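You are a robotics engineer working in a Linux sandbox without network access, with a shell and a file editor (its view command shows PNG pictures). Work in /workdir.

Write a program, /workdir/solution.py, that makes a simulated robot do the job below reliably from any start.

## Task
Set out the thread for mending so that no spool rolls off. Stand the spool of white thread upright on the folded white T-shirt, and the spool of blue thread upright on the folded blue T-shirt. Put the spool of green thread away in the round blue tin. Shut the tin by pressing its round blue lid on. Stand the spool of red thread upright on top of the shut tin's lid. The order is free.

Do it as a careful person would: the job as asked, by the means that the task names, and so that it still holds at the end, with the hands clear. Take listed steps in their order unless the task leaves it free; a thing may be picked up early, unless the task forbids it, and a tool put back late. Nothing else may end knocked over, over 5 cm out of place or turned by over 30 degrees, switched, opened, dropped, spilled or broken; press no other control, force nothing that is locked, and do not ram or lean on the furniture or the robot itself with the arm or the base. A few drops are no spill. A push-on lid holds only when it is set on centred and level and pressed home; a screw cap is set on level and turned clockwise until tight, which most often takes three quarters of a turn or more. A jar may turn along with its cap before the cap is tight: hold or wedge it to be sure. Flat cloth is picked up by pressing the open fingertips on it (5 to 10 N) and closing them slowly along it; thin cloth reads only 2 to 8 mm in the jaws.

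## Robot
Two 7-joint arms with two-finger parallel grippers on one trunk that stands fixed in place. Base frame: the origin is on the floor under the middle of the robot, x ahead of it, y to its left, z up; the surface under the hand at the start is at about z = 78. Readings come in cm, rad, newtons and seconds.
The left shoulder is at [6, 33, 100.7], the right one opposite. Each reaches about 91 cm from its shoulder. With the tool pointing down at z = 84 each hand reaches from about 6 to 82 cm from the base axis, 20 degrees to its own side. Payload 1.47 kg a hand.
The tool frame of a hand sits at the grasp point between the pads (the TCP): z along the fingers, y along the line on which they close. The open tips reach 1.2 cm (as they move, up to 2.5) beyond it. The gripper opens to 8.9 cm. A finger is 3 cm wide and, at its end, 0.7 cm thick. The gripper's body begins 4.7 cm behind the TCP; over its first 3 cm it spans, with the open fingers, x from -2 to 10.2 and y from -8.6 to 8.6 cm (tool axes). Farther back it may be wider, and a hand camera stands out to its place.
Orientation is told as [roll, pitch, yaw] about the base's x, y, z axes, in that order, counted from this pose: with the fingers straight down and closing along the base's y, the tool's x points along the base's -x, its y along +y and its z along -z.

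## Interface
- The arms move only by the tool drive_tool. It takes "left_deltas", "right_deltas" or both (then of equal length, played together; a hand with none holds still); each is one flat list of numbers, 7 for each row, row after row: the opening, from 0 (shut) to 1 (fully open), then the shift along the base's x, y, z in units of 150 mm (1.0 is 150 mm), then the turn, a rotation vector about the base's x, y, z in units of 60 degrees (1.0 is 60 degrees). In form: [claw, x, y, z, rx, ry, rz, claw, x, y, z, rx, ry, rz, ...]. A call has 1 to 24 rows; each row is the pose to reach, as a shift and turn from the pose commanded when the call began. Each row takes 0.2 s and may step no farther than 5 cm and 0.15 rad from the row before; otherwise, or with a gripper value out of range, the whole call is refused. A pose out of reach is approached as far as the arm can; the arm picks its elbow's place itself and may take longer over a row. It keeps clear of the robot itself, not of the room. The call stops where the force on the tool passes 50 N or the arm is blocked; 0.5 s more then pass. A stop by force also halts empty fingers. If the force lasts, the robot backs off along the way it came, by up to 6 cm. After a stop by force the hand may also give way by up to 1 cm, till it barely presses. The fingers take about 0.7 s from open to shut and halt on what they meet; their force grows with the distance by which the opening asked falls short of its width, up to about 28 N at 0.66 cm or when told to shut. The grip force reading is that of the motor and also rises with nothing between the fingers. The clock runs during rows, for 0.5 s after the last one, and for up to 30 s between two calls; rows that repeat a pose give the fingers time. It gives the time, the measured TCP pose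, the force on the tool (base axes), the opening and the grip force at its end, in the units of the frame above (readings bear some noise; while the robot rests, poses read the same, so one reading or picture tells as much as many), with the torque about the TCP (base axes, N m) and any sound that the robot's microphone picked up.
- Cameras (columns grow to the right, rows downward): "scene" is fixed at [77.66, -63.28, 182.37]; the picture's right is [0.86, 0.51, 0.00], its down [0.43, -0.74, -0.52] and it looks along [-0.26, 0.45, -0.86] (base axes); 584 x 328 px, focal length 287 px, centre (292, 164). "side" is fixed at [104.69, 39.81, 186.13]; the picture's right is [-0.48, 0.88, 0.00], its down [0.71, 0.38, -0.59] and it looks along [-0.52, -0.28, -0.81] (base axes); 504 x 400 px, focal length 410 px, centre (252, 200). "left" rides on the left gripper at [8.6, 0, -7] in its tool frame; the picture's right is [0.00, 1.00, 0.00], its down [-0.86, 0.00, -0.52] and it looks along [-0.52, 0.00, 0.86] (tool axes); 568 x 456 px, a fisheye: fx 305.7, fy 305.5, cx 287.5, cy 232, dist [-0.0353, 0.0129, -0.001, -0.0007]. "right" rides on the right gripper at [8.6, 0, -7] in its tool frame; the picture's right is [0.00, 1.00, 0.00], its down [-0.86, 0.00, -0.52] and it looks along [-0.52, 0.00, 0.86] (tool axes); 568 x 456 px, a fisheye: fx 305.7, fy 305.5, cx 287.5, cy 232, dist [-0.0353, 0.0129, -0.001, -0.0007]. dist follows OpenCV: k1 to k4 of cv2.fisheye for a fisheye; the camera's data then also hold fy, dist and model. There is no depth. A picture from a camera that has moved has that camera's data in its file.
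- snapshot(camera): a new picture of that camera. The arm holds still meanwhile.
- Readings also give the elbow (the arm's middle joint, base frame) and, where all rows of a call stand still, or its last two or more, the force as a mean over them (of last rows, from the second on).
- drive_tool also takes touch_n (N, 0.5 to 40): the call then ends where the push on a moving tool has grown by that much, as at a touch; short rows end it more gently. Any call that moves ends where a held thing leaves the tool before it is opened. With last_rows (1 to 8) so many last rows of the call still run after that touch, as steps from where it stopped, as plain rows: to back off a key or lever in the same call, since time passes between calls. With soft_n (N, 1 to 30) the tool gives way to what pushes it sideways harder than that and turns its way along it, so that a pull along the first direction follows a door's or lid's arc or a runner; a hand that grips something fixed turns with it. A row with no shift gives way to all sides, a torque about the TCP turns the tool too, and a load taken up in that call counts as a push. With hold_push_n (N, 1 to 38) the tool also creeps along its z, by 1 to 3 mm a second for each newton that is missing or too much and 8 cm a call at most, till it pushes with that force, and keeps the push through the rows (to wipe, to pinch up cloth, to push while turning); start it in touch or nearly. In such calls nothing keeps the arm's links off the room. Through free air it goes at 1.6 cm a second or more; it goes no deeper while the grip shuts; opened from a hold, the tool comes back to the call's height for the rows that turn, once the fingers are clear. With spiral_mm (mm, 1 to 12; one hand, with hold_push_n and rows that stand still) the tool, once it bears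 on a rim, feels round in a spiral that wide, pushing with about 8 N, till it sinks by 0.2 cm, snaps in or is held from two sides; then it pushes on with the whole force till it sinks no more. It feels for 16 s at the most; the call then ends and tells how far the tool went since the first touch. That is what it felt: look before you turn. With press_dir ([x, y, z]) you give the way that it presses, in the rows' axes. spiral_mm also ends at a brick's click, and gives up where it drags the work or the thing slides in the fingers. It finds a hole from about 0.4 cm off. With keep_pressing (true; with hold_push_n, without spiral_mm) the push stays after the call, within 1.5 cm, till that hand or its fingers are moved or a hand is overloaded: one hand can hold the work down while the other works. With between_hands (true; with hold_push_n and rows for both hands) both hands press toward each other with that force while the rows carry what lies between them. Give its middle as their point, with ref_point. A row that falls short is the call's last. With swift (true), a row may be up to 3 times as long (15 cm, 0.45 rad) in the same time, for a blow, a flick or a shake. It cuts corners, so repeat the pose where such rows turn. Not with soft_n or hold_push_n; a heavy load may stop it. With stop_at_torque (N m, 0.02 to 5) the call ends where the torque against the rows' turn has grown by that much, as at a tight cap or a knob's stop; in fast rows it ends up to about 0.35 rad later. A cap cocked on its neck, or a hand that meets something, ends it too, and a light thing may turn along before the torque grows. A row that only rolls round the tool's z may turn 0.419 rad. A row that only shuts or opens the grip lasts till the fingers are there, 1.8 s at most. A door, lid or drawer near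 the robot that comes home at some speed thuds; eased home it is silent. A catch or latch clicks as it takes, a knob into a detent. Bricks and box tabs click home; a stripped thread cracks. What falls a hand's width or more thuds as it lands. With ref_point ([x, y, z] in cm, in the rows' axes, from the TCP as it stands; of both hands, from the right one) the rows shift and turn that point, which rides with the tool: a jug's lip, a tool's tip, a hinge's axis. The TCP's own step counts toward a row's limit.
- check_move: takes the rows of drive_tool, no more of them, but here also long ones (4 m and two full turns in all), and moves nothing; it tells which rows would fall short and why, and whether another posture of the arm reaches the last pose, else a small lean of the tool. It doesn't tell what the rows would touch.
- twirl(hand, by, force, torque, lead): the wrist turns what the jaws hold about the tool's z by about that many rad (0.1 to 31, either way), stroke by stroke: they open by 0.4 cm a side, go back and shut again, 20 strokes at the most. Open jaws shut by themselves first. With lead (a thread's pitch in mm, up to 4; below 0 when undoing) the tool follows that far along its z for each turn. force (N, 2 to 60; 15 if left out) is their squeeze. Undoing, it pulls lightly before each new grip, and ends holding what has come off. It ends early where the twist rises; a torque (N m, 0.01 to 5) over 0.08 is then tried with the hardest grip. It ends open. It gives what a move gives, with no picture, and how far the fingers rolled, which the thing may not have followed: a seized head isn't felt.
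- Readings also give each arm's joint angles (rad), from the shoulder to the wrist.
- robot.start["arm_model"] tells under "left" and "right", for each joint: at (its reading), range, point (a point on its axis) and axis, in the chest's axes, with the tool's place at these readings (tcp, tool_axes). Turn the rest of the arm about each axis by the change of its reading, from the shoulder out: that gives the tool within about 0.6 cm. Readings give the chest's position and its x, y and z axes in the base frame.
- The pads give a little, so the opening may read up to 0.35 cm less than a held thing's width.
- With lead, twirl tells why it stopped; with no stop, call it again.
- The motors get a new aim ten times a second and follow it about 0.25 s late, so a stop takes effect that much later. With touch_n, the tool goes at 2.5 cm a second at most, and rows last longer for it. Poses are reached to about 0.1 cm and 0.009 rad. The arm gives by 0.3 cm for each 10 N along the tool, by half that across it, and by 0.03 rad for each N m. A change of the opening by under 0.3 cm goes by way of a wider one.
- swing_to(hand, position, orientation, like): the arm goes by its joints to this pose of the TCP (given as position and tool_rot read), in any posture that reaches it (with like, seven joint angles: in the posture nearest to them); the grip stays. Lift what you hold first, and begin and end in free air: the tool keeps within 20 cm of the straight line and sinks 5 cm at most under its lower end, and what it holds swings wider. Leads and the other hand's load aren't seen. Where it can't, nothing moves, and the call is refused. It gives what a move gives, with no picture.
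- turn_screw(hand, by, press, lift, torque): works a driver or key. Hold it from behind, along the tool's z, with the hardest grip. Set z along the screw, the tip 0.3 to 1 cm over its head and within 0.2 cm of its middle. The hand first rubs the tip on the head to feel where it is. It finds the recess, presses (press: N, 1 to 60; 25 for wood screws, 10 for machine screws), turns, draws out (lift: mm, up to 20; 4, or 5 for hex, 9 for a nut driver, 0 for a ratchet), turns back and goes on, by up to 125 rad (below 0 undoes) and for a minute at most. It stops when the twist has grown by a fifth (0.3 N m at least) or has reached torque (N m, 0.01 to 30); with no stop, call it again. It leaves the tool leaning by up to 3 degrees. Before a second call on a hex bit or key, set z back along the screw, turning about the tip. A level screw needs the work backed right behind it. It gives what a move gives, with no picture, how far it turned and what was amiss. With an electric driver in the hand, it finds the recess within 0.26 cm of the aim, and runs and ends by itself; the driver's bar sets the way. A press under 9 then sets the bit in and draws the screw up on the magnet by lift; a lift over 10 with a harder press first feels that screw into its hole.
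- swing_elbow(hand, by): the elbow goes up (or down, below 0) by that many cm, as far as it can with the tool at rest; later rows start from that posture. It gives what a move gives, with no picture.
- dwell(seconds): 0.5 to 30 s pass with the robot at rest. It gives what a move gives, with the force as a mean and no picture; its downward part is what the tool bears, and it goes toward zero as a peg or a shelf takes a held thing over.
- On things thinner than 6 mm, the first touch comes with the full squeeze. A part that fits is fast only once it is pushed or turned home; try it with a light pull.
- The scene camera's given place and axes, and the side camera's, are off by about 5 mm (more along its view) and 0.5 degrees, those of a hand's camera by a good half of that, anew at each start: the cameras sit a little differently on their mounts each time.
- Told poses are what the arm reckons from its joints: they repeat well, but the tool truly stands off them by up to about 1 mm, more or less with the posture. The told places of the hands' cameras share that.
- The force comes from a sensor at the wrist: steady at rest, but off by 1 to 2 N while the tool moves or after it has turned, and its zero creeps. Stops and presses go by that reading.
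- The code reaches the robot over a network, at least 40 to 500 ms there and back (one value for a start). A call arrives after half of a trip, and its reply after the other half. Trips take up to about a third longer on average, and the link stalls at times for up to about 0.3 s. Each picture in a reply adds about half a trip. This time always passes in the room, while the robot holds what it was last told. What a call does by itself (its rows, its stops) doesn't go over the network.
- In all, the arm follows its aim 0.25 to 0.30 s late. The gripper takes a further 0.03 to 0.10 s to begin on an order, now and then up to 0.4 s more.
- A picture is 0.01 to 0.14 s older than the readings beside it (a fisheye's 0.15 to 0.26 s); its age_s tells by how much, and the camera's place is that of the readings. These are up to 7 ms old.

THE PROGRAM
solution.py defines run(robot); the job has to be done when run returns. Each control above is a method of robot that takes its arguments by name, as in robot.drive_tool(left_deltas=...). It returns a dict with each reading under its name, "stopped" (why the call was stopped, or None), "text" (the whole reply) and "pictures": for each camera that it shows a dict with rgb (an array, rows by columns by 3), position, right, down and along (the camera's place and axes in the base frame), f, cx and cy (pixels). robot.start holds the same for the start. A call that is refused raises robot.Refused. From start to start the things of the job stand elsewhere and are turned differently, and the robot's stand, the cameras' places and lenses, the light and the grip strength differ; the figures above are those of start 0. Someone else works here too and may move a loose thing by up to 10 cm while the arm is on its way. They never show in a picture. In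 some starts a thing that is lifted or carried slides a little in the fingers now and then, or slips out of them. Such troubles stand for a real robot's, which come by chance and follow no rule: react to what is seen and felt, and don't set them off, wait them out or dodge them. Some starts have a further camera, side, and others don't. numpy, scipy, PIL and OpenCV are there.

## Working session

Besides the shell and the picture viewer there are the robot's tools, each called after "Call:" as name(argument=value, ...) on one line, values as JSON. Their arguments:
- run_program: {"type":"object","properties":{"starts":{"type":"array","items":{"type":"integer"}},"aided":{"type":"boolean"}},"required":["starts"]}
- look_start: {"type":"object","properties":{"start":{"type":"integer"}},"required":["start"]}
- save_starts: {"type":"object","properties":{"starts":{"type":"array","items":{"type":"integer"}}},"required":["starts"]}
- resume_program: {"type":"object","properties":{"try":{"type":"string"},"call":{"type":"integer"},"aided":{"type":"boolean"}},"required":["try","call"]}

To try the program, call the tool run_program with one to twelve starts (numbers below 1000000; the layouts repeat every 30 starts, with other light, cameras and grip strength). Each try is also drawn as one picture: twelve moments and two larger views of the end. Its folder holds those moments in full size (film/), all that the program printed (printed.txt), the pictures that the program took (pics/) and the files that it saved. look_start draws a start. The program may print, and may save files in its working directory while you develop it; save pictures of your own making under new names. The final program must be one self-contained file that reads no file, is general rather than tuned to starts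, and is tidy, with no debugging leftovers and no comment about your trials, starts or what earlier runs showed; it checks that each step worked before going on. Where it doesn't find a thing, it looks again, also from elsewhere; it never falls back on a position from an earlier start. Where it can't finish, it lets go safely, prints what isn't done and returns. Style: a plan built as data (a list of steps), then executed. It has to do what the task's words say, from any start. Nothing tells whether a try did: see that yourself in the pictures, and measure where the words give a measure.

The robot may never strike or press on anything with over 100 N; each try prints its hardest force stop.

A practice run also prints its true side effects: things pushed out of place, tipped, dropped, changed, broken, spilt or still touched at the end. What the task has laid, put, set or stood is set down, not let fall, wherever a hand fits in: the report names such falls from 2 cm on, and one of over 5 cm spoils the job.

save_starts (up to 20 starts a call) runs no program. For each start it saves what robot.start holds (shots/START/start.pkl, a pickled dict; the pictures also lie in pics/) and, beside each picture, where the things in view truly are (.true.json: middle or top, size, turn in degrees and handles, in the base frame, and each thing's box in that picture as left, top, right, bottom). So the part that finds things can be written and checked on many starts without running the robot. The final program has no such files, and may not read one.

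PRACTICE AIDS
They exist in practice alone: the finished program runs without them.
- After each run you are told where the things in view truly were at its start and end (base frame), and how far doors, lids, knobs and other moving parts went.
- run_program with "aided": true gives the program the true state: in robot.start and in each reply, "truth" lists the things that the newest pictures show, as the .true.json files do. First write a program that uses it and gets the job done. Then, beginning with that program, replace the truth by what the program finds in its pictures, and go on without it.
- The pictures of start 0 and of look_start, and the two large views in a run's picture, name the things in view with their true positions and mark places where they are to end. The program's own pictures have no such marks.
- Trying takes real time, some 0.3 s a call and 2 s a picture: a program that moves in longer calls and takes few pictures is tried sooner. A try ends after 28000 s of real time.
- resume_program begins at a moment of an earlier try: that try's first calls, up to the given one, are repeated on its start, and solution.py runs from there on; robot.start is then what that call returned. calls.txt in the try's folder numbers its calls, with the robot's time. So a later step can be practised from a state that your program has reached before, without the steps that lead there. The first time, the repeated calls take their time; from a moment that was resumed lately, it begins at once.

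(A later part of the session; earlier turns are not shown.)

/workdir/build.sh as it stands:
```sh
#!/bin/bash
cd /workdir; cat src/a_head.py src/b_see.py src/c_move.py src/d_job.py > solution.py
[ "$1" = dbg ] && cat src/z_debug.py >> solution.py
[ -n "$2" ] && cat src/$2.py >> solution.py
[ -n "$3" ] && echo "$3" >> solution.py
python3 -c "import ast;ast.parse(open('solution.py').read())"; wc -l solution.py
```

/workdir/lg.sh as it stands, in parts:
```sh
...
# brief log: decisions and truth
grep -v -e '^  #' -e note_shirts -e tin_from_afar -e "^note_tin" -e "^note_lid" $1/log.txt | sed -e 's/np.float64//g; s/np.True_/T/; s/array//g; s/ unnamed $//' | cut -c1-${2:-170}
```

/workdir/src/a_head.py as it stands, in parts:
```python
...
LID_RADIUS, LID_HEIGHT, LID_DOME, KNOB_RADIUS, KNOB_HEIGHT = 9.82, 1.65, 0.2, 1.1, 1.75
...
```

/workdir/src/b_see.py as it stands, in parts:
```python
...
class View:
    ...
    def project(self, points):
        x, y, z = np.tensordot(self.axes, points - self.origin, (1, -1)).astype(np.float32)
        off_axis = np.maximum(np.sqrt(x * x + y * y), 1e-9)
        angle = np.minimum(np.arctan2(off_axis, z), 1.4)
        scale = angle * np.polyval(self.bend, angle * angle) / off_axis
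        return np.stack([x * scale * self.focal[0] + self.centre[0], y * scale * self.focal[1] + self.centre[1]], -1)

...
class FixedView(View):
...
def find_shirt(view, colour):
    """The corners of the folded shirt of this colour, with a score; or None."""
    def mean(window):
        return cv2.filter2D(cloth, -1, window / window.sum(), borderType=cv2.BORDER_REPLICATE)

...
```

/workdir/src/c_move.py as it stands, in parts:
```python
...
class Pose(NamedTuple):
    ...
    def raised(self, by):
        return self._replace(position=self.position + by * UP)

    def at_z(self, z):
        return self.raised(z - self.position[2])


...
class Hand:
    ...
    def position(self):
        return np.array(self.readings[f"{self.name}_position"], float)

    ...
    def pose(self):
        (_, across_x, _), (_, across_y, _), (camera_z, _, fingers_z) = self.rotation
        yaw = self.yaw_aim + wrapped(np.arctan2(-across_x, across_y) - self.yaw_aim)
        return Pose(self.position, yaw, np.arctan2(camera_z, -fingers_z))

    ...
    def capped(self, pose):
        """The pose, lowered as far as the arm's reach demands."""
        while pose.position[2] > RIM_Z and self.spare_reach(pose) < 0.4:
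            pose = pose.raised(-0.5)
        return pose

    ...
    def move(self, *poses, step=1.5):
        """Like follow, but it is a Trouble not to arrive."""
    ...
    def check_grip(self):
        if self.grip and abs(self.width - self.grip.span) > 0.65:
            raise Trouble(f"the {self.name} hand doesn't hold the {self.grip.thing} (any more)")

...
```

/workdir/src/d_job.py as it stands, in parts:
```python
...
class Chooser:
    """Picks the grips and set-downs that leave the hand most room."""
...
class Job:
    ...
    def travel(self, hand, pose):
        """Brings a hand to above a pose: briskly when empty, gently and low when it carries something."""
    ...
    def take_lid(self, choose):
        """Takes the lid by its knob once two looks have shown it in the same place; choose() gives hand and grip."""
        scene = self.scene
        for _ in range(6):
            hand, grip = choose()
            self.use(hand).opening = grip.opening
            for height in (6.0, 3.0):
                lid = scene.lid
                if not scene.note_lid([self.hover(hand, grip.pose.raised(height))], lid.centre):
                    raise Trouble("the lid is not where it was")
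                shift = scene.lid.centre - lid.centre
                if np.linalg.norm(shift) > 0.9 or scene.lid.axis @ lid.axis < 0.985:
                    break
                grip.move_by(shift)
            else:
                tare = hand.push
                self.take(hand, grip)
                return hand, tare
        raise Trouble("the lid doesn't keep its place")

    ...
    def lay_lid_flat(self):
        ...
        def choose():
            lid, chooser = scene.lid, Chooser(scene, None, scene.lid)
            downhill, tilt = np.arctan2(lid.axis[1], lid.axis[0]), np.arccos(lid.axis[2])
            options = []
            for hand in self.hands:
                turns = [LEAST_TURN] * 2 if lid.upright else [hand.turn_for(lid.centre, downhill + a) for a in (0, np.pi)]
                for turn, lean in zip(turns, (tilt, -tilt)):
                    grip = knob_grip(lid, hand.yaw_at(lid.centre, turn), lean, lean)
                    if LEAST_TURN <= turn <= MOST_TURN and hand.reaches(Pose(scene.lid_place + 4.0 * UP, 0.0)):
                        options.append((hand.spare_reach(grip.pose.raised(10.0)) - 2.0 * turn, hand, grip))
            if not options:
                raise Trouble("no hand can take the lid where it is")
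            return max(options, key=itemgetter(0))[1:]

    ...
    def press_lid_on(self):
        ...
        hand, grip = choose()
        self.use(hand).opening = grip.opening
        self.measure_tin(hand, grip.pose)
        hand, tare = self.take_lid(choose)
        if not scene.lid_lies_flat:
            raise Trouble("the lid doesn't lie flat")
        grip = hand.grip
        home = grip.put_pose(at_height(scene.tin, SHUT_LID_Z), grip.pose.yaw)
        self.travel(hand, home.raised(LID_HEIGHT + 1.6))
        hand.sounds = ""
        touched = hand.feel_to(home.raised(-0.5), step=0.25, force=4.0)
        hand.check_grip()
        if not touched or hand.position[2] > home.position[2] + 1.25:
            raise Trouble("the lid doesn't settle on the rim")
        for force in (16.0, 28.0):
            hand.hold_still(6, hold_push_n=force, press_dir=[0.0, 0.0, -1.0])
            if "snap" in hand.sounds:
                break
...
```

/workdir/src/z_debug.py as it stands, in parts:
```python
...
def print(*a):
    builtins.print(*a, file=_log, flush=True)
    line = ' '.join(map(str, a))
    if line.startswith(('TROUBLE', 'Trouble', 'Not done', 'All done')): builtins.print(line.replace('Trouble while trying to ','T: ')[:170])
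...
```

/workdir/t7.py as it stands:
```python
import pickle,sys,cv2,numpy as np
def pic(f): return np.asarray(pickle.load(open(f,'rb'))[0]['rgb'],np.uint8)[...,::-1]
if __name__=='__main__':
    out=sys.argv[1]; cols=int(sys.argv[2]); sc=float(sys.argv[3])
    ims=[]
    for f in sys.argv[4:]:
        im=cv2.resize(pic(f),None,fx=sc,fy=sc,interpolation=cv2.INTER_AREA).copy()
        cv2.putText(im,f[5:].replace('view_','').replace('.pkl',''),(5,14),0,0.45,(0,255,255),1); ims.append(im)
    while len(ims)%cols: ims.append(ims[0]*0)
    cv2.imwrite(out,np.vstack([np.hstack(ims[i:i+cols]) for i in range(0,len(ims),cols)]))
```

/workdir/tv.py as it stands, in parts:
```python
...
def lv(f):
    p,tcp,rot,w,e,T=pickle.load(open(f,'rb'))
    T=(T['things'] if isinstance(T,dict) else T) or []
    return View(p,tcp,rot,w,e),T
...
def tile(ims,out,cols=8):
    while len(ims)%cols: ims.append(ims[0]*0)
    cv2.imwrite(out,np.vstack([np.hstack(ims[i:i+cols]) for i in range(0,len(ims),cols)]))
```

```bash
cd /workdir && python3 - <<'E'
p='src/d_job.py'; s=open(p).read()
s=s.replace('''        self.travel(hand, home.raised(LID_HEIGHT + 1.6))
''','''        over = home.raised(LID_HEIGHT + 1.6)
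        hand.move(hand.capped(hand.pose.at_z(over.position[2])), step=1.2)
        hand.check_grip()
        self.travel(hand, over)
''')
s=s.replace("lid, chooser = scene.lid, Chooser(scene, None, scene.lid)","lid = scene.lid")
open(p,'w').write(s)
E
./build.sh dbg
```

```text
1508 solution.py
```

Call:
run_program(starts=[30,31,32,33,34,35,36,37,38,39,40,41], aided=true)

```text
start 30: the program ran to its end; ended at 237 s after 126 calls; force stops 0; side effects: none; picture: runs/019_start30/film.png
truly, at the start (base frame, cm): thread spool middle [43.3, 23.7, 80.1], turned -167.0 degrees; folded t-shirt middle [51.1, 48.1, 79.0], turned -176.0 degrees; thread spool middle [39.3, -11.3, 80.1], turned -57.0 degrees; folded t-shirt middle [49.6, -39.3, 79.0], turned -178.0 degrees; thread spool middle [38.8, 7.6, 80.1], turned 83.0 degrees; sewing tin middle [56.0, 12.5, 82.2], turned -90.0 degrees; thread spool middle [38.1, -2.4, 80.1], turned 10.0 degrees; lid middle [56.0, -9.5, 79.7], turned -90.0 degrees
truly, at the end (base frame, cm): thread spool middle [51.0, 47.1, 82.2], turned 150.0 degrees; folded t-shirt middle [51.1, 48.1, 79.0], turned -176.0 degrees; thread spool middle [49.1, -39.1, 82.2], turned -56.0 degrees; folded t-shirt middle [49.6, -39.3, 79.0], turned -178.0 degrees; thread spool middle [56.1, 12.2, 80.5], turned 97.0 degrees; sewing tin middle [56.1, 12.3, 82.2], turned -90.0 degrees; thread spool middle [59.8, 12.2, 89.1], turned 37.0 degrees; lid middle [56.1, 12.3, 86.8], turned -89.0 degrees
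truly, parts that move: iron's heat dial turns from 0 (shut) to 270 (open) degrees: 0 at the start, 0 to 0 on the way, 0 at the end; iron's steam burst button slides from 0 (shut) to 3 (open) mm: -0 at the start, -0 to -0 on the way, -0 at the end; iron's spray button slides from 0 (shut) to 3 (open) mm: -0 at the start, -0 to -0 on the way, -0 at the end; iron's steam slider slides from 0 (shut) to 8 (open) mm: 0 at the start, 0 to 0 on the way, 0 at the end; iron's filler flap turns from 0 (shut) to 100 (open) degrees: -0 at the start, -0 to -0 on the way, -0 at the end
All done.

start 31: the program ran to its end; ended at 234 s after 120 calls; force stops 0; side effects: none; picture: runs/019_start31/film.png
truly, at the start (base frame, cm): thread spool middle [33.5, 17.9, 80.1], turned 120.0 degrees; folded t-shirt middle [46.5, 41.0, 79.0], turned 0.0 degrees; thread spool middle [36.1, -10.6, 80.1], turned 12.0 degrees; folded t-shirt middle [46.0, -38.0, 79.0], turned 0.0 degrees; thread spool middle [36.1, 0.7, 80.1], turned -32.0 degrees; sewing tin middle [51.0, 12.5, 82.2], turned -90.0 degrees; thread spool middle [37.2, -17.5, 80.1], turned -165.0 degrees; lid middle [51.0, -9.5, 79.7], turned -90.0 degrees
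truly, at the end (base frame, cm): thread spool middle [47.0, 40.9, 82.2], turned 161.0 degrees; folded t-shirt middle [46.5, 41.0, 79.0], turned 0.0 degrees; thread spool middle [46.0, -38.0, 82.2], turned -33.0 degrees; folded t-shirt middle [46.0, -38.0, 79.0], turned 0.0 degrees; thread spool middle [51.0, 12.5, 80.5], turned -9.0 degrees; sewing tin middle [51.1, 12.5, 82.2], turned -90.0 degrees; thread spool middle [54.9, 12.6, 89.1], turned -80.0 degrees; lid middle [51.1, 12.5, 86.8], turned -90.0 degrees
truly, parts that move: iron's heat dial turns from 0 (shut) to 270 (open) degrees: 0 at the start, 0 to 0 on the way, 0 at the end; iron's steam burst button slides from 0 (shut) to 3 (open) mm: -0 at the start, -0 to -0 on the way, -0 at the end; iron's spray button slides from 0 (shut) to 3 (open) mm: -0 at the start, -0 to -0 on the way, -0 at the end; iron's filler flap turns from 0 (shut) to 100 (open) degrees: -0 at the start, -0 to -0 on the way, -0 at the end; iron's steam slider slides from 0 (shut) to 8 (open) mm: 0 at the start, 0 to 0 on the way, 0 at the end
All done.

start 32: the program ran to its end; ended at 318 s after 151 calls; force stops 0; side effects: none; picture: runs/019_start32/film.png
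truly, at the start (base frame, cm): thread spool middle [43.1, 15.5, 80.1], turned -99.0 degrees; folded t-shirt middle [51.5, 41.0, 79.0], turned 0.0 degrees; thread spool middle [39.1, -12.5, 80.1], turned 146.0 degrees; folded t-shirt middle [51.1, -43.9, 79.0], turned -1.0 degrees; thread spool middle [42.2, 2.4, 80.1], turned -9.0 degrees; sewing tin middle [56.0, 12.5, 82.2], turned -90.0 degrees; thread spool middle [42.8, -22.3, 80.1], turned 21.0 degrees; lid middle [56.0, -9.5, 79.7], turned -90.0 degrees
truly, at the end (base frame, cm): thread spool middle [52.2, 41.1, 82.2], turned 152.0 degrees; folded t-shirt middle [51.5, 41.0, 79.0], turned 0.0 degrees; thread spool middle [51.0, -44.0, 82.2], turned 100.0 degrees; folded t-shirt middle [51.1, -43.9, 79.0], turned -2.0 degrees; thread spool middle [56.0, 12.5, 80.5], turned 9.0 degrees; sewing tin middle [56.1, 12.5, 82.2], turned -90.0 degrees; thread spool middle [52.7, 12.3, 89.1], turned 79.0 degrees; lid middle [56.1, 12.5, 86.8], turned -90.0 degrees
truly, parts that move: iron's heat dial turns from 0 (shut) to 270 (open) degrees: 0 at the start, 0 to 0 on the way, 0 at the end; iron's steam burst button slides from 0 (shut) to 3 (open) mm: -0 at the start, -0 to -0 on the way, -0 at the end; iron's spray button slides from 0 (shut) to 3 (open) mm: -0 at the start, -0 to -0 on the way, -0 at the end; iron's steam slider slides from 0 (shut) to 8 (open) mm: 0 at the start, 0 to 0 on the way, 0 at the end; iron's filler flap turns from 0 (shut) to 100 (open) degrees: -0 at the start, -0 to -0 on the way, -0 at the end
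All done.

start 33: the program ran to its end; ended at 320 s after 140 calls; force stops 0; side effects: none; picture: runs/019_start33/film.png
truly, at the start (base frame, cm): thread spool middle [46.4, 26.7, 80.1], turned -79.0 degrees; folded t-shirt middle [51.2, 49.6, 79.0], turned -91.0 degrees; thread spool middle [42.2, -7.8, 80.1], turned 113.0 degrees; folded t-shirt middle [51.0, -38.0, 79.0], turned 0.0 degrees; thread spool middle [40.7, -0.5, 80.1], turned -44.0 degrees; sewing tin middle [56.0, 12.5, 82.2], turned -90.0 degrees; thread spool middle [41.8, 20.4, 80.1], turned 96.0 degrees; lid middle [56.0, -9.5, 79.7], turned -90.0 degrees
truly, at the end (base frame, cm): thread spool middle [50.1, 49.2, 82.2], turned -81.0 degrees; folded t-shirt middle [51.2, 49.6, 79.0], turned -91.0 degrees; thread spool middle [50.0, -38.1, 82.2], turned 73.0 degrees; folded t-shirt middle [51.0, -38.0, 79.0], turned 0.0 degrees; thread spool middle [56.1, 12.4, 80.5], turned -28.0 degrees; sewing tin middle [56.1, 12.5, 82.2], turned -90.0 degrees; thread spool middle [52.5, 12.4, 89.0], turned 100.0 degrees; lid middle [56.2, 12.4, 86.7], turned -90.0 degrees
truly, parts that move: iron's heat dial turns from 0 (shut) to 270 (open) degrees: 0 at the start, 0 to 0 on the way, 0 at the end; iron's steam burst button slides from 0 (shut) to 3 (open) mm: -0 at the start, -0 to -0 on the way, -0 at the end; iron's spray button slides from 0 (shut) to 3 (open) mm: -0 at the start, -0 to -0 on the way, -0 at the end; iron's steam slider slides from 0 (shut) to 8 (open) mm: 0 at the start, 0 to 0 on the way, 0 at the end; iron's filler flap turns from 0 (shut) to 100 (open) degrees: -0 at the start, -0 to -0 on the way, -0 at the end
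T: stand the white spool on the white shirt: the left hand didn't arrive (stopped in row 17 (left hand): the held thing left the tool; the commanded pose is now the measu
All done.

start 34: the program ran to its end; ended at 285 s after 131 calls; force stops 0; side effects: none; picture: runs/019_start34/film.png
truly, at the start (base frame, cm): thread spool middle [35.0, 11.4, 80.1], turned 100.0 degrees; folded t-shirt middle [46.5, 41.0, 79.0], turned 0.0 degrees; thread spool middle [33.5, -11.7, 80.1], turned 39.0 degrees; folded t-shirt middle [46.0, -38.0, 79.0], turned 0.0 degrees; thread spool middle [35.0, 3.7, 80.1], turned -24.0 degrees; sewing tin middle [51.0, 12.5, 82.2], turned -90.0 degrees; thread spool middle [33.5, -3.6, 80.1], turned -19.0 degrees; lid middle [51.0, -9.5, 79.7], turned -90.0 degrees
truly, at the end (base frame, cm): thread spool middle [46.9, 39.9, 82.2], turned 147.0 degrees; folded t-shirt middle [46.5, 41.0, 79.0], turned 0.0 degrees; thread spool middle [46.0, -38.0, 82.2], turned -6.0 degrees; folded t-shirt middle [46.0, -38.0, 79.0], turned 0.0 degrees; thread spool middle [51.1, 12.3, 80.5], turned -3.0 degrees; sewing tin middle [51.2, 12.4, 82.2], turned -90.0 degrees; thread spool middle [54.9, 12.4, 89.1], turned 11.0 degrees; lid middle [51.2, 12.4, 86.8], turned -90.0 degrees
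truly, parts that move: iron's heat dial turns from 0 (shut) to 270 (open) degrees: 0 at the start, 0 to 0 on the way, 0 at the end; iron's steam burst button slides from 0 (shut) to 3 (open) mm: -0 at the start, -0 to -0 on the way, -0 at the end; iron's spray button slides from 0 (shut) to 3 (open) mm: -0 at the start, -0 to -0 on the way, -0 at the end; iron's steam slider slides from 0 (shut) to 8 (open) mm: 0 at the start, 0 to 0 on the way, 0 at the end; iron's filler flap turns from 0 (shut) to 100 (open) degrees: -0 at the start, -0 to -0 on the way, -0 at the end
T: stand the white spool on the white shirt: the tin seems to have been moved
All done.

start 35: the program ran to its end; ended at 267 s after 119 calls; force stops 0; side effects: none; picture: runs/019_start35/film.png
truly, at the start (base frame, cm): thread spool middle [39.6, 18.2, 80.1], turned 174.0 degrees; folded t-shirt middle [49.5, 49.8, 79.0], turned 169.0 degrees; thread spool middle [39.5, -16.0, 80.1], turned 145.0 degrees; folded t-shirt middle [51.0, -38.0, 79.0], turned 0.0 degrees; thread spool middle [41.2, 1.2, 80.1], turned 139.0 degrees; sewing tin middle [56.0, 12.5, 82.2], turned -90.0 degrees; thread spool middle [38.3, -6.2, 80.1], turned 22.0 degrees; lid middle [56.0, -9.5, 79.7], turned -90.0 degrees
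truly, at the end (base frame, cm): thread spool middle [50.0, 37.0, 82.2], turned -158.0 degrees; folded t-shirt middle [49.5, 49.8, 79.0], turned 169.0 degrees; thread spool middle [50.0, -37.9, 82.2], turned 111.0 degrees; folded t-shirt middle [51.0, -38.0, 79.0], turned 0.0 degrees; thread spool middle [56.2, 12.3, 80.5], turned 159.0 degrees; sewing tin middle [56.2, 12.4, 82.2], turned -90.0 degrees; thread spool middle [59.8, 12.2, 89.1], turned 51.0 degrees; lid middle [56.2, 12.4, 86.8], turned -90.0 degrees
truly, parts that move: iron's heat dial turns from 0 (shut) to 270 (open) degrees: 0 at the start, 0 to 0 on the way, 0 at the end; iron's steam burst button slides from 0 (shut) to 3 (open) mm: -0 at the start, -0 to -0 on the way, -0 at the end; iron's spray button slides from 0 (shut) to 3 (open) mm: -0 at the start, -0 to -0 on the way, -0 at the end; iron's filler flap turns from 0 (shut) to 100 (open) degrees: -0 at the start, -0 to -0 on the way, -0 at the end
All done.

start 36: the program ran to its end; ended at 229 s after 115 calls; force stops 0; side effects: none; picture: runs/019_start36/film.png
truly, at the start (base frame, cm): thread spool middle [45.8, 21.7, 80.1], turned 33.0 degrees; folded t-shirt middle [55.6, 45.2, 79.0], turned -4.0 degrees; thread spool middle [46.6, 0.7, 80.1], turned 120.0 degrees; folded t-shirt middle [53.6, -44.5, 79.0], turned 177.0 degrees; thread spool middle [43.3, 8.0, 80.1], turned -169.0 degrees; sewing tin middle [61.0, 12.5, 82.2], turned -90.0 degrees; thread spool middle [46.9, -13.0, 80.1], turned -148.0 degrees; lid middle [61.0, -9.5, 79.7], turned -90.0 degrees
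truly, at the end (base frame, cm): thread spool middle [54.8, 43.9, 82.2], turned 61.0 degrees; folded t-shirt middle [55.6, 45.2, 79.0], turned -4.0 degrees; thread spool middle [53.1, -43.9, 82.2], turned 67.0 degrees; folded t-shirt middle [53.6, -44.5, 79.0], turned 177.0 degrees; thread spool middle [61.2, 12.4, 80.5], turned -155.0 degrees; sewing tin middle [61.2, 12.4, 82.2], turned -90.0 degrees; thread spool middle [64.9, 12.3, 89.1], turned -117.0 degrees; lid middle [61.2, 12.4, 86.8], turned -90.0 degrees
truly, parts that move: iron's heat dial turns from 0 (shut) to 270 (open) degrees: 0 at the start, 0 to 0 on the way, 0 at the end; iron's steam burst button slides from 0 (shut) to 3 (open) mm: -0 at the start, -0 to -0 on the way, -0 at the end; iron's spray button slides from 0 (shut) to 3 (open) mm: -0 at the start, -0 to -0 on the way, -0 at the end; iron's steam slider slides from 0 (shut) to 8 (open) mm: 0 at the start, 0 to 0 on the way, 0 at the end; iron's filler flap turns from 0 (shut) to 100 (open) degrees: -0 at the start, -0 to -0 on the way, -0 at the end
All done.

start 37: the program ran to its end; ended at 987 s after 395 calls; force stops 0; side effects: thread spool tipped; thread spool is still touched; picture: runs/019_start37/film.png
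truly, at the start (base frame, cm): thread spool middle [38.4, 17.4, 80.1], turned 102.0 degrees; folded t-shirt middle [51.5, 41.0, 79.0], turned 0.0 degrees; thread spool middle [41.2, -17.8, 80.1], turned -82.0 degrees; folded t-shirt middle [51.0, -38.0, 79.0], turned 0.0 degrees; thread spool middle [38.4, 6.1, 80.1], turned 76.0 degrees; sewing tin middle [56.0, 12.5, 82.2], turned -90.0 degrees; thread spool middle [41.4, -6.6, 80.1], turned 19.0 degrees; lid middle [56.0, -9.5, 79.7], turned -90.0 degrees
truly, at the end (base frame, cm): thread spool middle [36.3, 20.4, 112.7], turned -82.0 degrees; folded t-shirt middle [51.6, 41.0, 79.0], turned 0.0 degrees; thread spool middle [50.9, -38.0, 82.2], turned -44.0 degrees; folded t-shirt middle [51.0, -38.0, 79.0], turned 0.0 degrees; thread spool middle [38.5, 10.3, 80.1], turned 82.0 degrees; sewing tin middle [56.0, 12.5, 82.2], turned -90.0 degrees; thread spool middle [41.4, -6.6, 80.1], turned 19.0 degrees; lid middle [56.0, -9.5, 79.7], turned -90.0 degrees
truly, parts that move: iron's heat dial turns from 0 (shut) to 270 (open) degrees: 0 at the start, 0 to 0 on the way, 0 at the end; iron's steam burst button slides from 0 (shut) to 3 (open) mm: -0 at the start, -0 to -0 on the way, -0 at the end; iron's spray button slides from 0 (shut) to 3 (open) mm: -0 at the start, -0 to -0 on the way, -0 at the end; iron's steam slider slides from 0 (shut) to 8 (open) mm: 0 at the start, 0 to 0 on the way, 0 at the end; iron's filler flap turns from 0 (shut) to 100 (open) degrees: -0 at the start, -0 to -0 on the way, -0 at the end
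T: stand the white spool on the white shirt: the left hand didn't arrive (stopped in row 17 (left hand): the held thing left the tool; the commanded pose is now the measu
T: stand the white spool on the white shirt: the left hand doesn't hold the white spool (any more)
T: put the green spool in the tin: the left hand doesn't hold the green spool (any more)
T: put the green spool in the tin: the left hand doesn't hold the green spool (any more)
T: stand the white spool on the white shirt: the white spool is nowhere to be seen
T: stand the white spool on the white shirt: the white spool is nowhere to be seen
T: put the green spool in the tin: the left hand doesn't hold the green spool (any more)
T: put the green spool in the tin: the left hand doesn't hold the green spool (any more)
T: stand the white spool on the white shirt: the white spool is nowhere to be seen
T: stand the white spool on the white shirt: the white spool is nowhere to be seen
T: put the green spool in the tin: the left hand doesn't hold the green spool (any more)
T: put the green spool in the tin: the left hand doesn't hold the green spool (any more)
Not done: stand the white spool on the white shirt; put the green spool in the tin; press the lid on the tin; stand the red spool on the shut tin's lid; see that the spoo

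start 38: the program ran to its end; ended at 211 s after 115 calls; force stops 0; side effects: none; picture: runs/019_start38/film.png
truly, at the start (base frame, cm): thread spool middle [40.4, 20.1, 80.1], turned 121.0 degrees; folded t-shirt middle [51.5, 41.0, 79.0], turned 0.0 degrees; thread spool middle [39.8, -8.7, 80.1], turned 126.0 degrees; folded t-shirt middle [49.8, -42.0, 79.0], turned 179.0 degrees; thread spool middle [40.5, 7.5, 80.1], turned -37.0 degrees; sewing tin middle [56.0, 12.5, 82.2], turned -90.0 degrees; thread spool middle [42.6, -20.2, 80.1], turned 83.0 degrees; lid middle [56.0, -9.5, 79.7], turned -90.0 degrees
truly, at the end (base frame, cm): thread spool middle [50.9, 40.0, 82.2], turned 151.0 degrees; folded t-shirt middle [51.5, 41.0, 79.0], turned 0.0 degrees; thread spool middle [49.1, -41.0, 82.2], turned 80.0 degrees; folded t-shirt middle [49.8, -42.0, 79.0], turned 179.0 degrees; thread spool middle [56.0, 12.5, 80.5], turned -22.0 degrees; sewing tin middle [56.1, 12.5, 82.2], turned -90.0 degrees; thread spool middle [52.2, 12.5, 89.1], turned 161.0 degrees; lid middle [56.1, 12.5, 86.8], turned -90.0 degrees
truly, parts that move: iron's heat dial turns from 0 (shut) to 270 (open) degrees: 0 at the start, 0 to 0 on the way, 0 at the end; iron's steam burst button slides from 0 (shut) to 3 (open) mm: -0 at the start, -0 to -0 on the way, -0 at the end; iron's spray button slides from 0 (shut) to 3 (open) mm: -0 at the start, -0 to -0 on the way, -0 at the end; iron's steam slider slides from 0 (shut) to 8 (open) mm: 0 at the start, 0 to 0 on the way, 0 at the end; iron's filler flap turns from 0 (shut) to 100 (open) degrees: -0 at the start, -0 to -0 on the way, -0 at the end
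All done.

start 39: the program ran to its end; ended at 224 s after 119 calls; force stops 0; side effects: none; picture: runs/019_start39/film.png
truly, at the start (base frame, cm): thread spool middle [42.3, 12.9, 80.1], turned -71.0 degrees; folded t-shirt middle [51.5, 41.0, 79.0], turned 0.0 degrees; thread spool middle [42.9, -8.2, 80.1], turned -171.0 degrees; folded t-shirt middle [51.0, -38.0, 79.0], turned 0.0 degrees; thread spool middle [39.3, 3.9, 80.1], turned -110.0 degrees; sewing tin middle [56.0, 12.5, 82.2], turned -90.0 degrees; thread spool middle [42.6, -2.6, 80.1], turned 123.0 degrees; lid middle [56.0, -9.5, 79.7], turned -90.0 degrees
truly, at the end (base frame, cm): thread spool middle [50.9, 39.9, 82.2], turned -34.0 degrees; folded t-shirt middle [51.5, 41.0, 79.0], turned 0.0 degrees; thread spool middle [51.0, -37.9, 82.2], turned -166.0 degrees; folded t-shirt middle [51.0, -38.0, 79.0], turned 0.0 degrees; thread spool middle [56.1, 12.3, 80.5], turned -92.0 degrees; sewing tin middle [56.2, 12.4, 82.2], turned -90.0 degrees; thread spool middle [59.8, 12.4, 89.1], turned 146.0 degrees; lid middle [56.2, 12.4, 86.8], turned -90.0 degrees
truly, parts that move: iron's heat dial turns from 0 (shut) to 270 (open) degrees: 0 at the start, 0 to 0 on the way, 0 at the end; iron's steam burst button slides from 0 (shut) to 3 (open) mm: -0 at the start, -0 to -0 on the way, -0 at the end; iron's spray button slides from 0 (shut) to 3 (open) mm: -0 at the start, -0 to -0 on the way, -0 at the end; iron's steam slider slides from 0 (shut) to 8 (open) mm: 0 at the start, 0 to 0 on the way, 0 at the end; iron's filler flap turns from 0 (shut) to 100 (open) degrees: -0 at the start, -0 to -0 on the way, -0 at the end
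All done.

start 40: the program ran to its end; ended at 229 s after 120 calls; force stops 0; side effects: none; picture: runs/019_start40/film.png
truly, at the start (base frame, cm): thread spool middle [40.0, 5.8, 80.1], turned -77.0 degrees; folded t-shirt middle [51.5, 36.0, 79.0], turned 0.0 degrees; thread spool middle [41.6, -15.5, 80.1], turned -159.0 degrees; folded t-shirt middle [48.7, -47.0, 79.0], turned 6.0 degrees; thread spool middle [39.0, 0.5, 80.1], turned -76.0 degrees; sewing tin middle [56.0, 7.5, 82.2], turned -90.0 degrees; thread spool middle [39.7, -5.4, 80.1], turned 133.0 degrees; lid middle [56.0, -14.5, 79.7], turned -90.0 degrees
truly, at the end (base frame, cm): thread spool middle [51.0, 34.9, 82.2], turned -74.0 degrees; folded t-shirt middle [51.5, 36.0, 79.0], turned 0.0 degrees; thread spool middle [48.0, -46.1, 82.2], turned 157.0 degrees; folded t-shirt middle [48.7, -47.0, 79.0], turned 6.0 degrees; thread spool middle [56.2, 7.6, 80.5], turned -119.0 degrees; sewing tin middle [56.2, 7.7, 82.2], turned -90.0 degrees; thread spool middle [60.0, 7.6, 89.1], turned 157.0 degrees; lid middle [56.2, 7.7, 86.8], turned -90.0 degrees
truly, parts that move: iron's heat dial turns from 0 (shut) to 270 (open) degrees: 0 at the start, 0 to 0 on the way, 0 at the end; iron's steam burst button slides from 0 (shut) to 3 (open) mm: -0 at the start, -0 to -0 on the way, -0 at the end; iron's spray button slides from 0 (shut) to 3 (open) mm: -0 at the start, -0 to -0 on the way, -0 at the end; iron's steam slider slides from 0 (shut) to 8 (open) mm: 0 at the start, 0 to 0 on the way, 0 at the end; iron's filler flap turns from 0 (shut) to 100 (open) degrees: -0 at the start, -0 to -0 on the way, -0 at the end
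All done.

start 41: the program ran to its end; ended at 286 s after 139 calls; force stops 0; side effects: none; picture: runs/019_start41/film.png
truly, at the start (base frame, cm): thread spool middle [39.9, 20.0, 80.1], turned 53.0 degrees; folded t-shirt middle [51.5, 46.0, 79.0], turned 0.0 degrees; thread spool middle [42.6, -7.6, 80.1], turned -47.0 degrees; folded t-shirt middle [48.7, -44.4, 79.0], turned -173.0 degrees; thread spool middle [40.1, 6.7, 80.1], turned -156.0 degrees; sewing tin middle [56.0, 17.5, 82.2], turned -90.0 degrees; thread spool middle [38.9, 2.0, 80.1], turned 83.0 degrees; lid middle [56.0, -4.5, 79.7], turned -90.0 degrees
truly, at the end (base frame, cm): thread spool middle [45.9, 40.0, 82.2], turned 139.0 degrees; folded t-shirt middle [51.5, 46.0, 79.0], turned 0.0 degrees; thread spool middle [48.0, -44.0, 82.2], turned -96.0 degrees; folded t-shirt middle [48.7, -44.4, 79.0], turned -173.0 degrees; thread spool middle [56.1, 17.4, 80.5], turned 180.0 degrees; sewing tin middle [56.2, 17.4, 82.2], turned -90.0 degrees; thread spool middle [59.8, 17.4, 89.1], turned 110.0 degrees; lid middle [56.2, 17.4, 86.8], turned -90.0 degrees
truly, parts that move: iron's heat dial turns from 0 (shut) to 270 (open) degrees: 0 at the start, 0 to 0 on the way, 0 at the end; iron's spray button slides from 0 (shut) to 3 (open) mm: -0 at the start, -0 to -0 on the way, -0 at the end; iron's filler flap turns from 0 (shut) to 100 (open) degrees: -0 at the start, -0 to -0 on the way, -0 at the end; iron's steam burst button slides from 0 (shut) to 3 (open) mm: -0 at the start, -0 to -0 on the way, -0 at the end
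T: stand the white spool on the white shirt: the left hand doesn't hold the white spool (any more)
All done.
```

```bash
cd /workdir && sed -e 's/np.float64//g; s/array//g' runs/019_start37/log.txt | grep -v -e note_shirts -e snapshot -e tin_from -e note_tin -e note_lid | sed -e 's/ q \[[^]]*\]//' | cut -c1-175 | sed -n '12,75p'
```

```text
  #12 l t24.1 n2 [38.52, 17.32, 80.9] [0.004, -0.005, 0.193] F [-0.1, -0.1, 0.0] w 2.76 
    TRUE spool[38.4, 17.3, 80.2]/0
  #13 l t26.0 n4 [38.53, 17.34, 83.96] [0.0, 0.003, 0.194] F [-0.1, -0.2, -0.4] w 2.76 
    TRUE spool[38.4, 17.3, 83.2]/0
  #14 l t30.2 n19 [49.16, 36.54, 85.8] [-0.002, -0.007, 0.712] F [-0.2, -0.2, 0.2] w 0.0 ['stopped in row 17 (left hand): the held thing left the tool; the commanded pose is n
    TRUE spool[43.1, 26.2, 81.4]/90
Trouble while trying to stand the white spool on the white shirt: the left hand didn't arrive (stopped in row 17 (left hand): the held thing left the tool; the commanded pose 
  #15 l t31.9 n2 [49.09, 36.49, 85.82] [-0.002, -0.005, 0.71] F [-0.9, -0.5, 0.0] w 5.2 
  #16 l t33.8 n5 [49.11, 36.52, 88.85] [-0.002, -0.007, 0.711] F [-1.2, -0.5, 0.0] w 5.2 
  #17 l t36.1 n7 [49.04, 36.5, 97.01] [0.0, -0.005, 0.71] F [-1.0, -0.3, 0.0] w 5.2 
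  #18 l t38.6 n8 [36.01, 24.01, 113.01] [0.005, -0.002, 0.097] F [0.1, 0.0, -0.1] w 8.88 
  #19 swing_to s: [0.497, -0.901, -0.517, 2.238, -0.398, 1.721, -2.243]
right_elbow: [-10.48, -44.89, 122.5]
chest position: [-0.0, -0.0, 100.7]
chest axes: [[1.0, 0.0001, 0.0], [-0.0001, 1.0, 0.0], [0.0, 0.0, 1.0]]
  #20 r t45.9 n8 [35.94, -23.96, 113.02] [-0.004, 0.0, -0.098] F [-0.3, -0.3, -0.3] w 8.88 
note_spools 4.4s green[38.18  6.32 80.15]0.99 red[41.22 -6.44 80.15]1.01 blue[ 41.31 -17.63  80.15]1.06 white[39.73 26.2  82.15]0.62 unnamed 
choose_move 0.4s ('left', ([39.73, 26.2 , 82.95]), (0.65), 0.0, 6.0, np.True_, ([51., 40., 80.]), True)
  #23 r t56.7 n8 [30.05, -44.06, 110.03] [0.008, 0.002, -0.803] F [-1.0, -1.4, -3.2] w 8.88 
  #24 l t59.5 n9 [39.73, 26.23, 91.43] [0.001, 0.0, 0.455] F [-0.7, -0.3, 0.1] w 6.01 
note_spools 1.0s white[43.19 26.15 81.4 ][-0.97  0.25  0.  ]0.89 unnamed 
choose_move 0.3s ('left', ([43.19, 26.15, 82.75]), (1.5), 0.0, 7.5, False, ([46., 32., 80.]), False)
  #26 l t64.1 n9 [43.21, 26.16, 91.27] [0.003, -0.002, 1.32] F [-1.6, -0.7, 0.4] w 7.47 
note_spools 0.6s white[43.18 26.16 81.4 ][-0.96  0.28  0.  ]0.72 unnamed 
  #28 l t67.9 n9 [43.15, 26.15, 87.33] [-0.004, 0.003, 1.319] F [0.0, -0.1, 0.2] w 7.47 
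note_spools 0.6s white[43.13 26.21 81.4 ][-0.96  0.28  0.  ]0.73 unnamed 
  #31 l t73.0 n11 [43.1, 26.2, 82.8] [0.002, -0.002, 1.328] F [0.1, -0.1, 0.0] w 7.47 
  #32 l t74.7 n2 [43.11, 26.2, 82.8] [0.002, 0.0, 1.328] F [0.1, 0.0, 0.0] w 4.36 
  #33 l t76.6 n4 [43.15, 26.15, 85.81] [0.0, 0.0, 1.328] F [-0.2, -0.1, -0.4] w 4.36 
    TRUE spool[43.1, 26.2, 84.5]/90
  #34 l t81.3 n19 [46.01, 32.04, 85.71] [-0.004, 0.0, -3.044] F [-1.3, -0.8, -0.2] w 4.36 
    TRUE spool[46.0, 32.1, 84.3]/90
  #35 l t85.0 n17 [45.99, 32.05, 82.71] [0.0, -0.004, -3.04] F [-0.1, 0.3, 1.0] w 4.36 ['stopped in row 14 (left hand): the force on the tool changed by as much as was asked; 
    TRUE spool[46.0, 32.0, 81.4]/90
  #36 l t86.5 n2 [45.99, 32.05, 82.74] [0.0, -0.004, -3.04] F [0.1, 0.1, 0.2] w 6.84 
    TRUE spool[45.9, 32.0, 81.4]/90
  #37 l t88.5 n5 [46.04, 31.96, 85.79] [0.0, -0.003, -3.042] F [0.1, 0.2, -0.1] w 6.84 
  #38 l t90.4 n5 [46.02, 32.01, 91.34] [0.002, 0.0, -3.04] F [-0.2, 0.1, -0.1] w 6.84 
note_spools 0.6s white[46.04 32.07 81.4 ][-0.16  0.99  0.  ]0.78 unnamed 
  #40 l t93.4 n5 [45.97, 32.04, 97.0] [0.002, 0.0, -3.04] F [-0.1, 0.1, -0.1] w 6.84 
  #41 l t97.3 n15 [40.84, 27.92, 105.18] [-0.002, -0.004, 1.62] F [0.8, 0.7, 0.1] w 8.88 
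  #42 l t101.3 n15 [36.02, 23.95, 113.04] [0.0, 0.002, 0.1] F [2.6, 1.6, -0.1] w 8.88 
  #43 r t103.8 n8 [36.0, -23.92, 112.97] [0.002, 0.002, -0.099] F [-0.3, -0.4, -0.2] w 8.88 
note_spools 5.2s green[38.69  5.58 80.15]0.99 red[41.2  -6.46 80.15]1.00 blue[ 41.25 -17.69  80.15]1.06 white[44.89 31.44 82.15]0.60 unnamed 
choose_move 0.4s ('left', ([44.89, 31.44, 82.95]), (0.65), 0.0, 6.0, np.True_, ([51., 40., 80.]), True)
  #46 r t115.7 n8 [29.96, -44.14, 110.0] [-0.003, -0.002, -0.799] F [-0.8, -1.4, -2.8] w 8.88 
  #47 l t119.0 n11 [44.9, 31.47, 91.44] [0.004, 0.002, 0.607] F [1.9, 1.2, -0.2] w 6.01 
note_spools 0.9s white[46.08 32.   81.4 ][-0.1   0.99  0.  ]0.82 unnamed 
choose_move 0.2s ('left', ([45.91, 33.7 , 83.17]), (4.84), -0.55, 6.0, True, ([46., 32., 80.]), False)
  #49 l t125.8 n20 [45.44, 32.61, 91.62] [-0.005, -0.282, 2.768] F [0.9, 1.0, -0.1] w 6.01 
  #50 l t130.7 n20 [45.86, 33.7, 91.65] [0.0, -0.55, -1.468] F [2.0, 2.5, -0.5] w 6.01 
note_spools 0.7s white[45.76 32.32 81.4 ][ 0.07 -1.   -0.  ]0.82 unnamed 
choose_move 0.3s ('left', ([45.76, 32.32, 82.75]), (1.66), 0.0, 5.800000000000001, False, ([46., 32., 80.]), False)
  #52 l t136.4 n16 [45.75, 32.97, 91.4] [0.002, -0.257, 3.128] F [-0.1, 1.3, -0.2] w 5.8 
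  #53 l t140.3 n15 [45.8, 32.28, 91.27] [0.002, 0.002, 1.642] F [0.6, 0.6, 0.0] w 5.8 
note_spools 0.8s white[46.08 32.1  81.4 ][ 0.05 -1.   -0.  ]0.98 unnamed 
  #55 l t144.4 n9 [46.07, 32.11, 87.32] [-0.005, -0.005, 1.644] F [0.2, 0.2, 0.3] w 5.8 
note_spools 0.9s white[45.97 32.12 81.4 ][ 0.07 -1.   -0.  ]1.02 unnamed 
  #58 l t149.8 n11 [45.98, 32.19, 82.78] [0.002, 0.002, 1.644] F [-0.1, 0.1, 0.1] w 5.8 
  #59 l t151.5 n2 [45.98, 32.18, 82.78] [0.002, 0.002, 1.644] F [0.0, 0.1, 0.1] w 1.68 
    TRUE spool[45.9, 32.2, 81.4]/89
Trouble while trying to stand the white spool on the white shirt: the left hand doesn't hold the white spool (any more)
  #60 l t153.8 n6 [45.97, 32.16, 88.59] [0.002, 0.002, 1.644] F [-0.1, 0.0, -0.5] w 1.64 
    TRUE spool[45.9, 32.2, 87.3]/89
```

```bash
cd /workdir && sed -e 's/np.float64//g; s/array//g' runs/019_start37/log.txt | grep -v -e note_shirts -e snapshot -e tin_from -e note_tin -e note_lid | sed -e 's/ q \[[^]]*\]//' | cut -c1-150 | sed -n '76,92p'; python3 t7.py v/a.png 3 0.8 runs/019_start37/view_056_left.pkl $(ls runs/019_start37/view_0[6-7]*_left.pkl | head -2); ls runs/019_start37/view_0[5-7]*
```

```text
  #61 l t155.1 n2 [45.97, 32.16, 88.57] [0.002, 0.002, 1.644] F [-0.1, 0.0, -0.5] w 1.64 
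    TRUE spool[45.9, 32.2, 87.2]/89
  #62 l t157.2 n6 [45.98, 32.17, 86.25] [-0.01, 0.002, 1.644] F [-0.1, -0.1, 0.0] w 1.64 
    TRUE spool[46.0, 32.2, 84.9]/89
  #63 l t161.3 n19 [46.03, 32.2, 82.73] [0.002, 0.002, 1.644] F [-0.1, 0.3, 0.2] w 1.64 ['stopped in row 16 (left hand): the force on the tool changed
    TRUE spool[46.0, 32.2, 81.4]/89
  #64 l t163.0 n2 [46.03, 32.2, 82.74] [0.004, 0.002, 1.644] F [0.0, 0.2, -0.2] w 4.28 
    TRUE spool[47.3, 32.3, 81.5]/89 t-shirt[51.6, 41.0, 79.0]/0
  #65 l t164.9 n5 [45.98, 32.19, 85.79] [0.002, 0.002, 1.644] F [0.1, -0.1, -0.5] w 4.28 
    TRUE spool[47.3, 32.3, 84.6]/89
  #66 l t167.7 n9 [46.0, 32.17, 97.01] [-0.002, 0.003, 1.646] F [0.0, 0.1, -0.7] w 4.28 
    TRUE spool[47.3, 32.3, 95.8]/89
  #67 l t171.8 n16 [36.04, 23.98, 112.93] [0.004, -0.002, 0.098] F [1.8, 0.7, -0.7] w 8.88 
    TRUE spool[36.4, 20.3, 112.9]/89
  #68 r t174.3 n8 [35.95, -23.88, 113.01] [-0.002, -0.002, -0.101] F [0.0, -0.6, -0.2] w 8.88 
    TRUE spool[36.4, 20.4, 112.9]/89
note_spools 4.9s green[38.16  6.41 80.15]0.98 red[41.26 -6.39 80.15]1.00 blue[ 41.27 -17.67  80.15]1.07 unnamed 
runs/019_start37/view_051_left.pkl
runs/019_start37/view_054_left.pkl
runs/019_start37/view_056_left.pkl
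runs/019_start37/view_069_left.pkl
runs/019_start37/view_070_right.pkl
runs/019_start37/view_073_right.pkl
runs/019_start37/view_075_right.pkl
```

View /workdir/v/a.png

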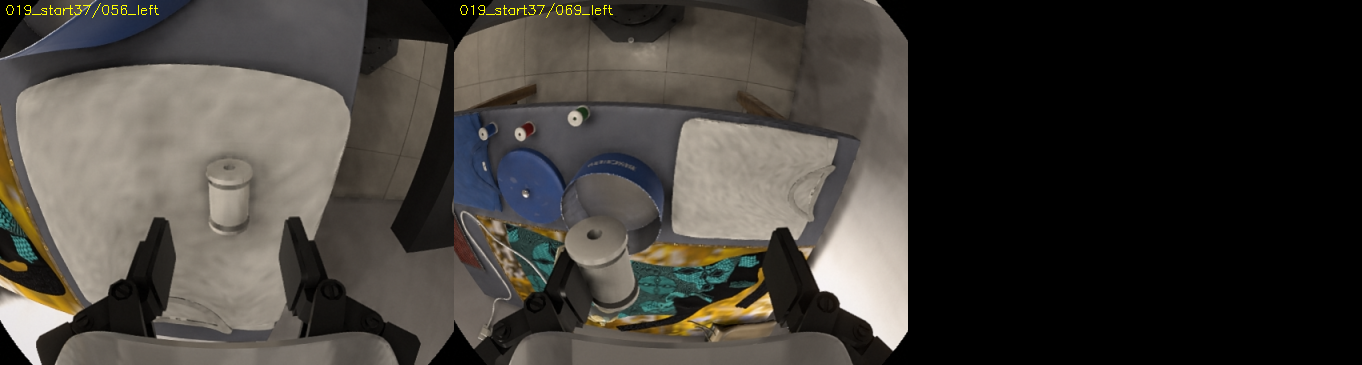

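```bash
cd /workdir && for s in 33 35 41; do echo == $s; sed -e 's/np.float64//g; s/array//g' runs/019_start$s/log.txt | grep -v -e snapshot -e tin_from -e note_tin -e note_lid | sed -e 's/ q \[[^]]*\]//; s/\] \[[^]]*\] F/] F/; s/ unnamed $//' | cut -c1-130 | awk '/w 2\.[5-9]/{f=1} f&&n++<17'; done; grep note_shirts runs/019_start35/log.txt
```

```text
== 33
  #13 l t25.8 n2 [46.44, 26.76, 80.96] F [0.2, 0.0, 0.2] w 2.72 
    TRUE spool[46.4, 26.7, 80.2]/0
  #14 l t27.9 n5 [46.46, 26.76, 84.84] F [-0.4, 0.1, 0.0] w 2.72 
    TRUE spool[46.4, 26.7, 84.0]/0
  #15 l t32.6 n17 [50.0, 49.01, 85.95] F [-0.3, -0.3, 0.4] w 0.0 ['stopped in row 17 (left hand): the held thing left the tool; th
    TRUE spool[48.5, 45.1, 82.2]/0
Trouble while trying to stand the white spool on the white shirt: the left hand didn't arrive (stopped in row 17 (left hand): the 
  #16 l t34.5 n2 [50.0, 49.01, 85.95] F [-0.3, -0.2, 0.3] w 5.2 
  #17 l t36.4 n5 [49.98, 49.08, 88.94] F [-0.5, 0.1, 0.2] w 5.2 
  #18 l t38.8 n7 [49.96, 48.96, 96.97] F [0.0, 0.2, 0.3] w 5.2 
  #19 l t41.7 n10 [35.98, 24.03, 113.06] F [0.0, -0.1, -0.2] w 8.88 
  #20 swing_to  [0.353, -0.845, -0.452, 2.248, -0.333, 1.681, -2.339]
right_elbow: [-10.81, -41.6, 123.69]
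chest position: [-0.01, -0.01, 100.7]
chest axes: [[1.0, 0.0001, 0.0], [-0.0001, 1.0, 0.0], [0.0, 0.0, 1.0]]
  #21 r t49.1 n8 [36.03, -23.96, 113.02] F [0.1, -0.3, 0.5] w 8.88 
note_shirts 0.3s [([50., 49.]), ([ 50., -38.])]
== 35
  #12 l t24.3 n2 [39.68, 18.23, 82.4] F [-0.2, 0.1, 0.5] w 2.75 
    TRUE spool[39.6, 18.2, 80.2]/0
  #13 l t26.3 n4 [39.68, 18.21, 85.83] F [-0.1, 0.1, 0.4] w 2.75 
    TRUE spool[39.6, 18.2, 83.6]/0
  #14 l t30.4 n16 [50.02, 37.02, 87.42] F [-0.2, 0.7, 0.3] w 2.75 
    TRUE spool[50.0, 36.9, 85.2]/0
  #15 l t34.2 n18 [49.99, 37.02, 84.35] F [0.3, 0.1, 0.1] w 2.75 ['stopped in row 15 (left hand): the force on the tool changed by
    TRUE spool[50.0, 36.9, 82.1]/0
  #16 l t35.7 n2 [49.99, 37.02, 84.37] F [0.3, -0.4, -0.1] w 5.21 
    TRUE spool[50.0, 37.0, 82.2]/0
  #17 l t37.7 n5 [49.98, 36.99, 87.37] F [0.3, -0.2, -0.2] w 5.21 
  #18 l t39.6 n5 [50.04, 37.01, 92.93] F [-0.1, -0.1, 0.4] w 5.21 
note_spools 0.6s white[50.04 36.92 82.15]0.78
  #20 l t42.5 n4 [50.05, 37.04, 97.02] F [-0.2, -0.1, 0.6] w 5.21 
  #21 l t45.0 n8 [35.95, 24.01, 112.95] F [0.9, -0.8, -0.4] w 8.87 
  #22 r t47.5 n8 [36.04, -23.94, 113.04] F [0.0, 0.0, -0.3] w 8.87 
note_shirts 0.3s [([50., 37.]), ([ 50., -38.])]
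== 41
  #12 l t21.2 n2 [39.96, 20.03, 80.94] F [0.2, -0.4, -0.1] w 2.81 
    TRUE spool[39.9, 20.0, 80.2]/0
  #13 l t23.0 n4 [39.95, 20.02, 83.96] F [-0.2, 0.0, -0.2] w 2.81 
    TRUE spool[39.9, 20.0, 83.2]/0
  #14 l t27.6 n19 [50.99, 45.0, 85.95] F [-0.6, -0.1, 0.1] w 0.0 
    TRUE spool[47.6, 40.7, 81.4]/90
Trouble while trying to stand the white spool on the white shirt: the left hand doesn't hold the white spool (any more)
  #15 l t29.1 n2 [50.98, 44.98, 85.96] F [-0.3, 0.2, 0.2] w 5.2 
  #16 l t30.8 n5 [50.99, 45.06, 88.9] F [-0.5, 0.0, -0.1] w 5.2 
  #17 l t32.9 n7 [50.99, 45.02, 97.04] F [-0.3, -0.2, -0.3] w 5.2 
  #18 l t35.5 n9 [36.02, 24.0, 112.99] F [0.1, 0.1, 0.3] w 8.87 
  #19 r t37.8 n8 [36.03, -24.03, 112.99] F [0.1, -0.1, -0.1] w 8.87 
note_shirts 0.3s [([51., 45.]), ([ 48., -44.])]
note_spools 4.0s green[40.09  6.48 80.15]0.99 red[38.98  1.83 80.15]0.98 white[47.54 40.72 81.4 ][-0.64 -0.77 -0.  ]0.75 blue[42.7
choose_move 0.1s ('left', ([46.46, 39.41, 83.17]), (0.69), -0.55, 6.0, True, ([46., 40., 80.]), False)
  #22 r t46.9 n8 [30.01, -43.97, 110.06] F [0.3, 0.5, 0.1] w 8.87 
  #23 l t49.7 n10 [46.5, 39.39, 91.6] F [-0.5, -0.4, -0.1] w 6.0 
note_shirts 0.3s [array([50., 37.]), array([ 50., -38.])]
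note_shirts 0.3s [array([50., 37.]), array([ 50., -38.])]
note_shirts 0.3s [array([50., 37.]), array([ 50., -38.])]
note_shirts 0.3s [array([50., 37.]), array([ 50., -38.])]
note_shirts 0.3s [array([49., 49.]), array([ 50., -38.])]
note_shirts 0.3s [array([49., 49.]), array([ 50., -38.])]
note_shirts 0.3s [array([49., 49.]), array([ 50., -38.])]
```

```bash
cd /workdir && cat > t14.py <<'E'
exec(open('tv.py').read())
ims=[]
for f in sys.argv[1:]:
    v,T=lv(f); im=np.clip(v.rgb,0,255).astype(np.uint8)[...,::-1].copy()
    for c in ('white','blue'):
        r=find_shirt(v,c)
        if r:
            P=np.concatenate([np.linspace(a,b,10) for a,b in zip(r[0],np.roll(r[0],-1,0))]); P=np.c_[P,np.full(len(P),80)]
            cv2.polylines(im,[v.project(P).astype(np.int32)],True,(0,255,255),1); print(f,c,r[0].mean(0),r[1])
    ims.append(im)
tile(ims,'v/a.png',2)
E
python3 t14.py runs/019_start35/view_00[34]_left.pkl $(ls runs/019_start35/view_*_left.pkl | tail -1)
```

```text
runs/019_start35/view_003_left.pkl white [50. 37.] 0.7388169
runs/019_start35/view_118_left.pkl white [49. 49.] 0.7019173
```

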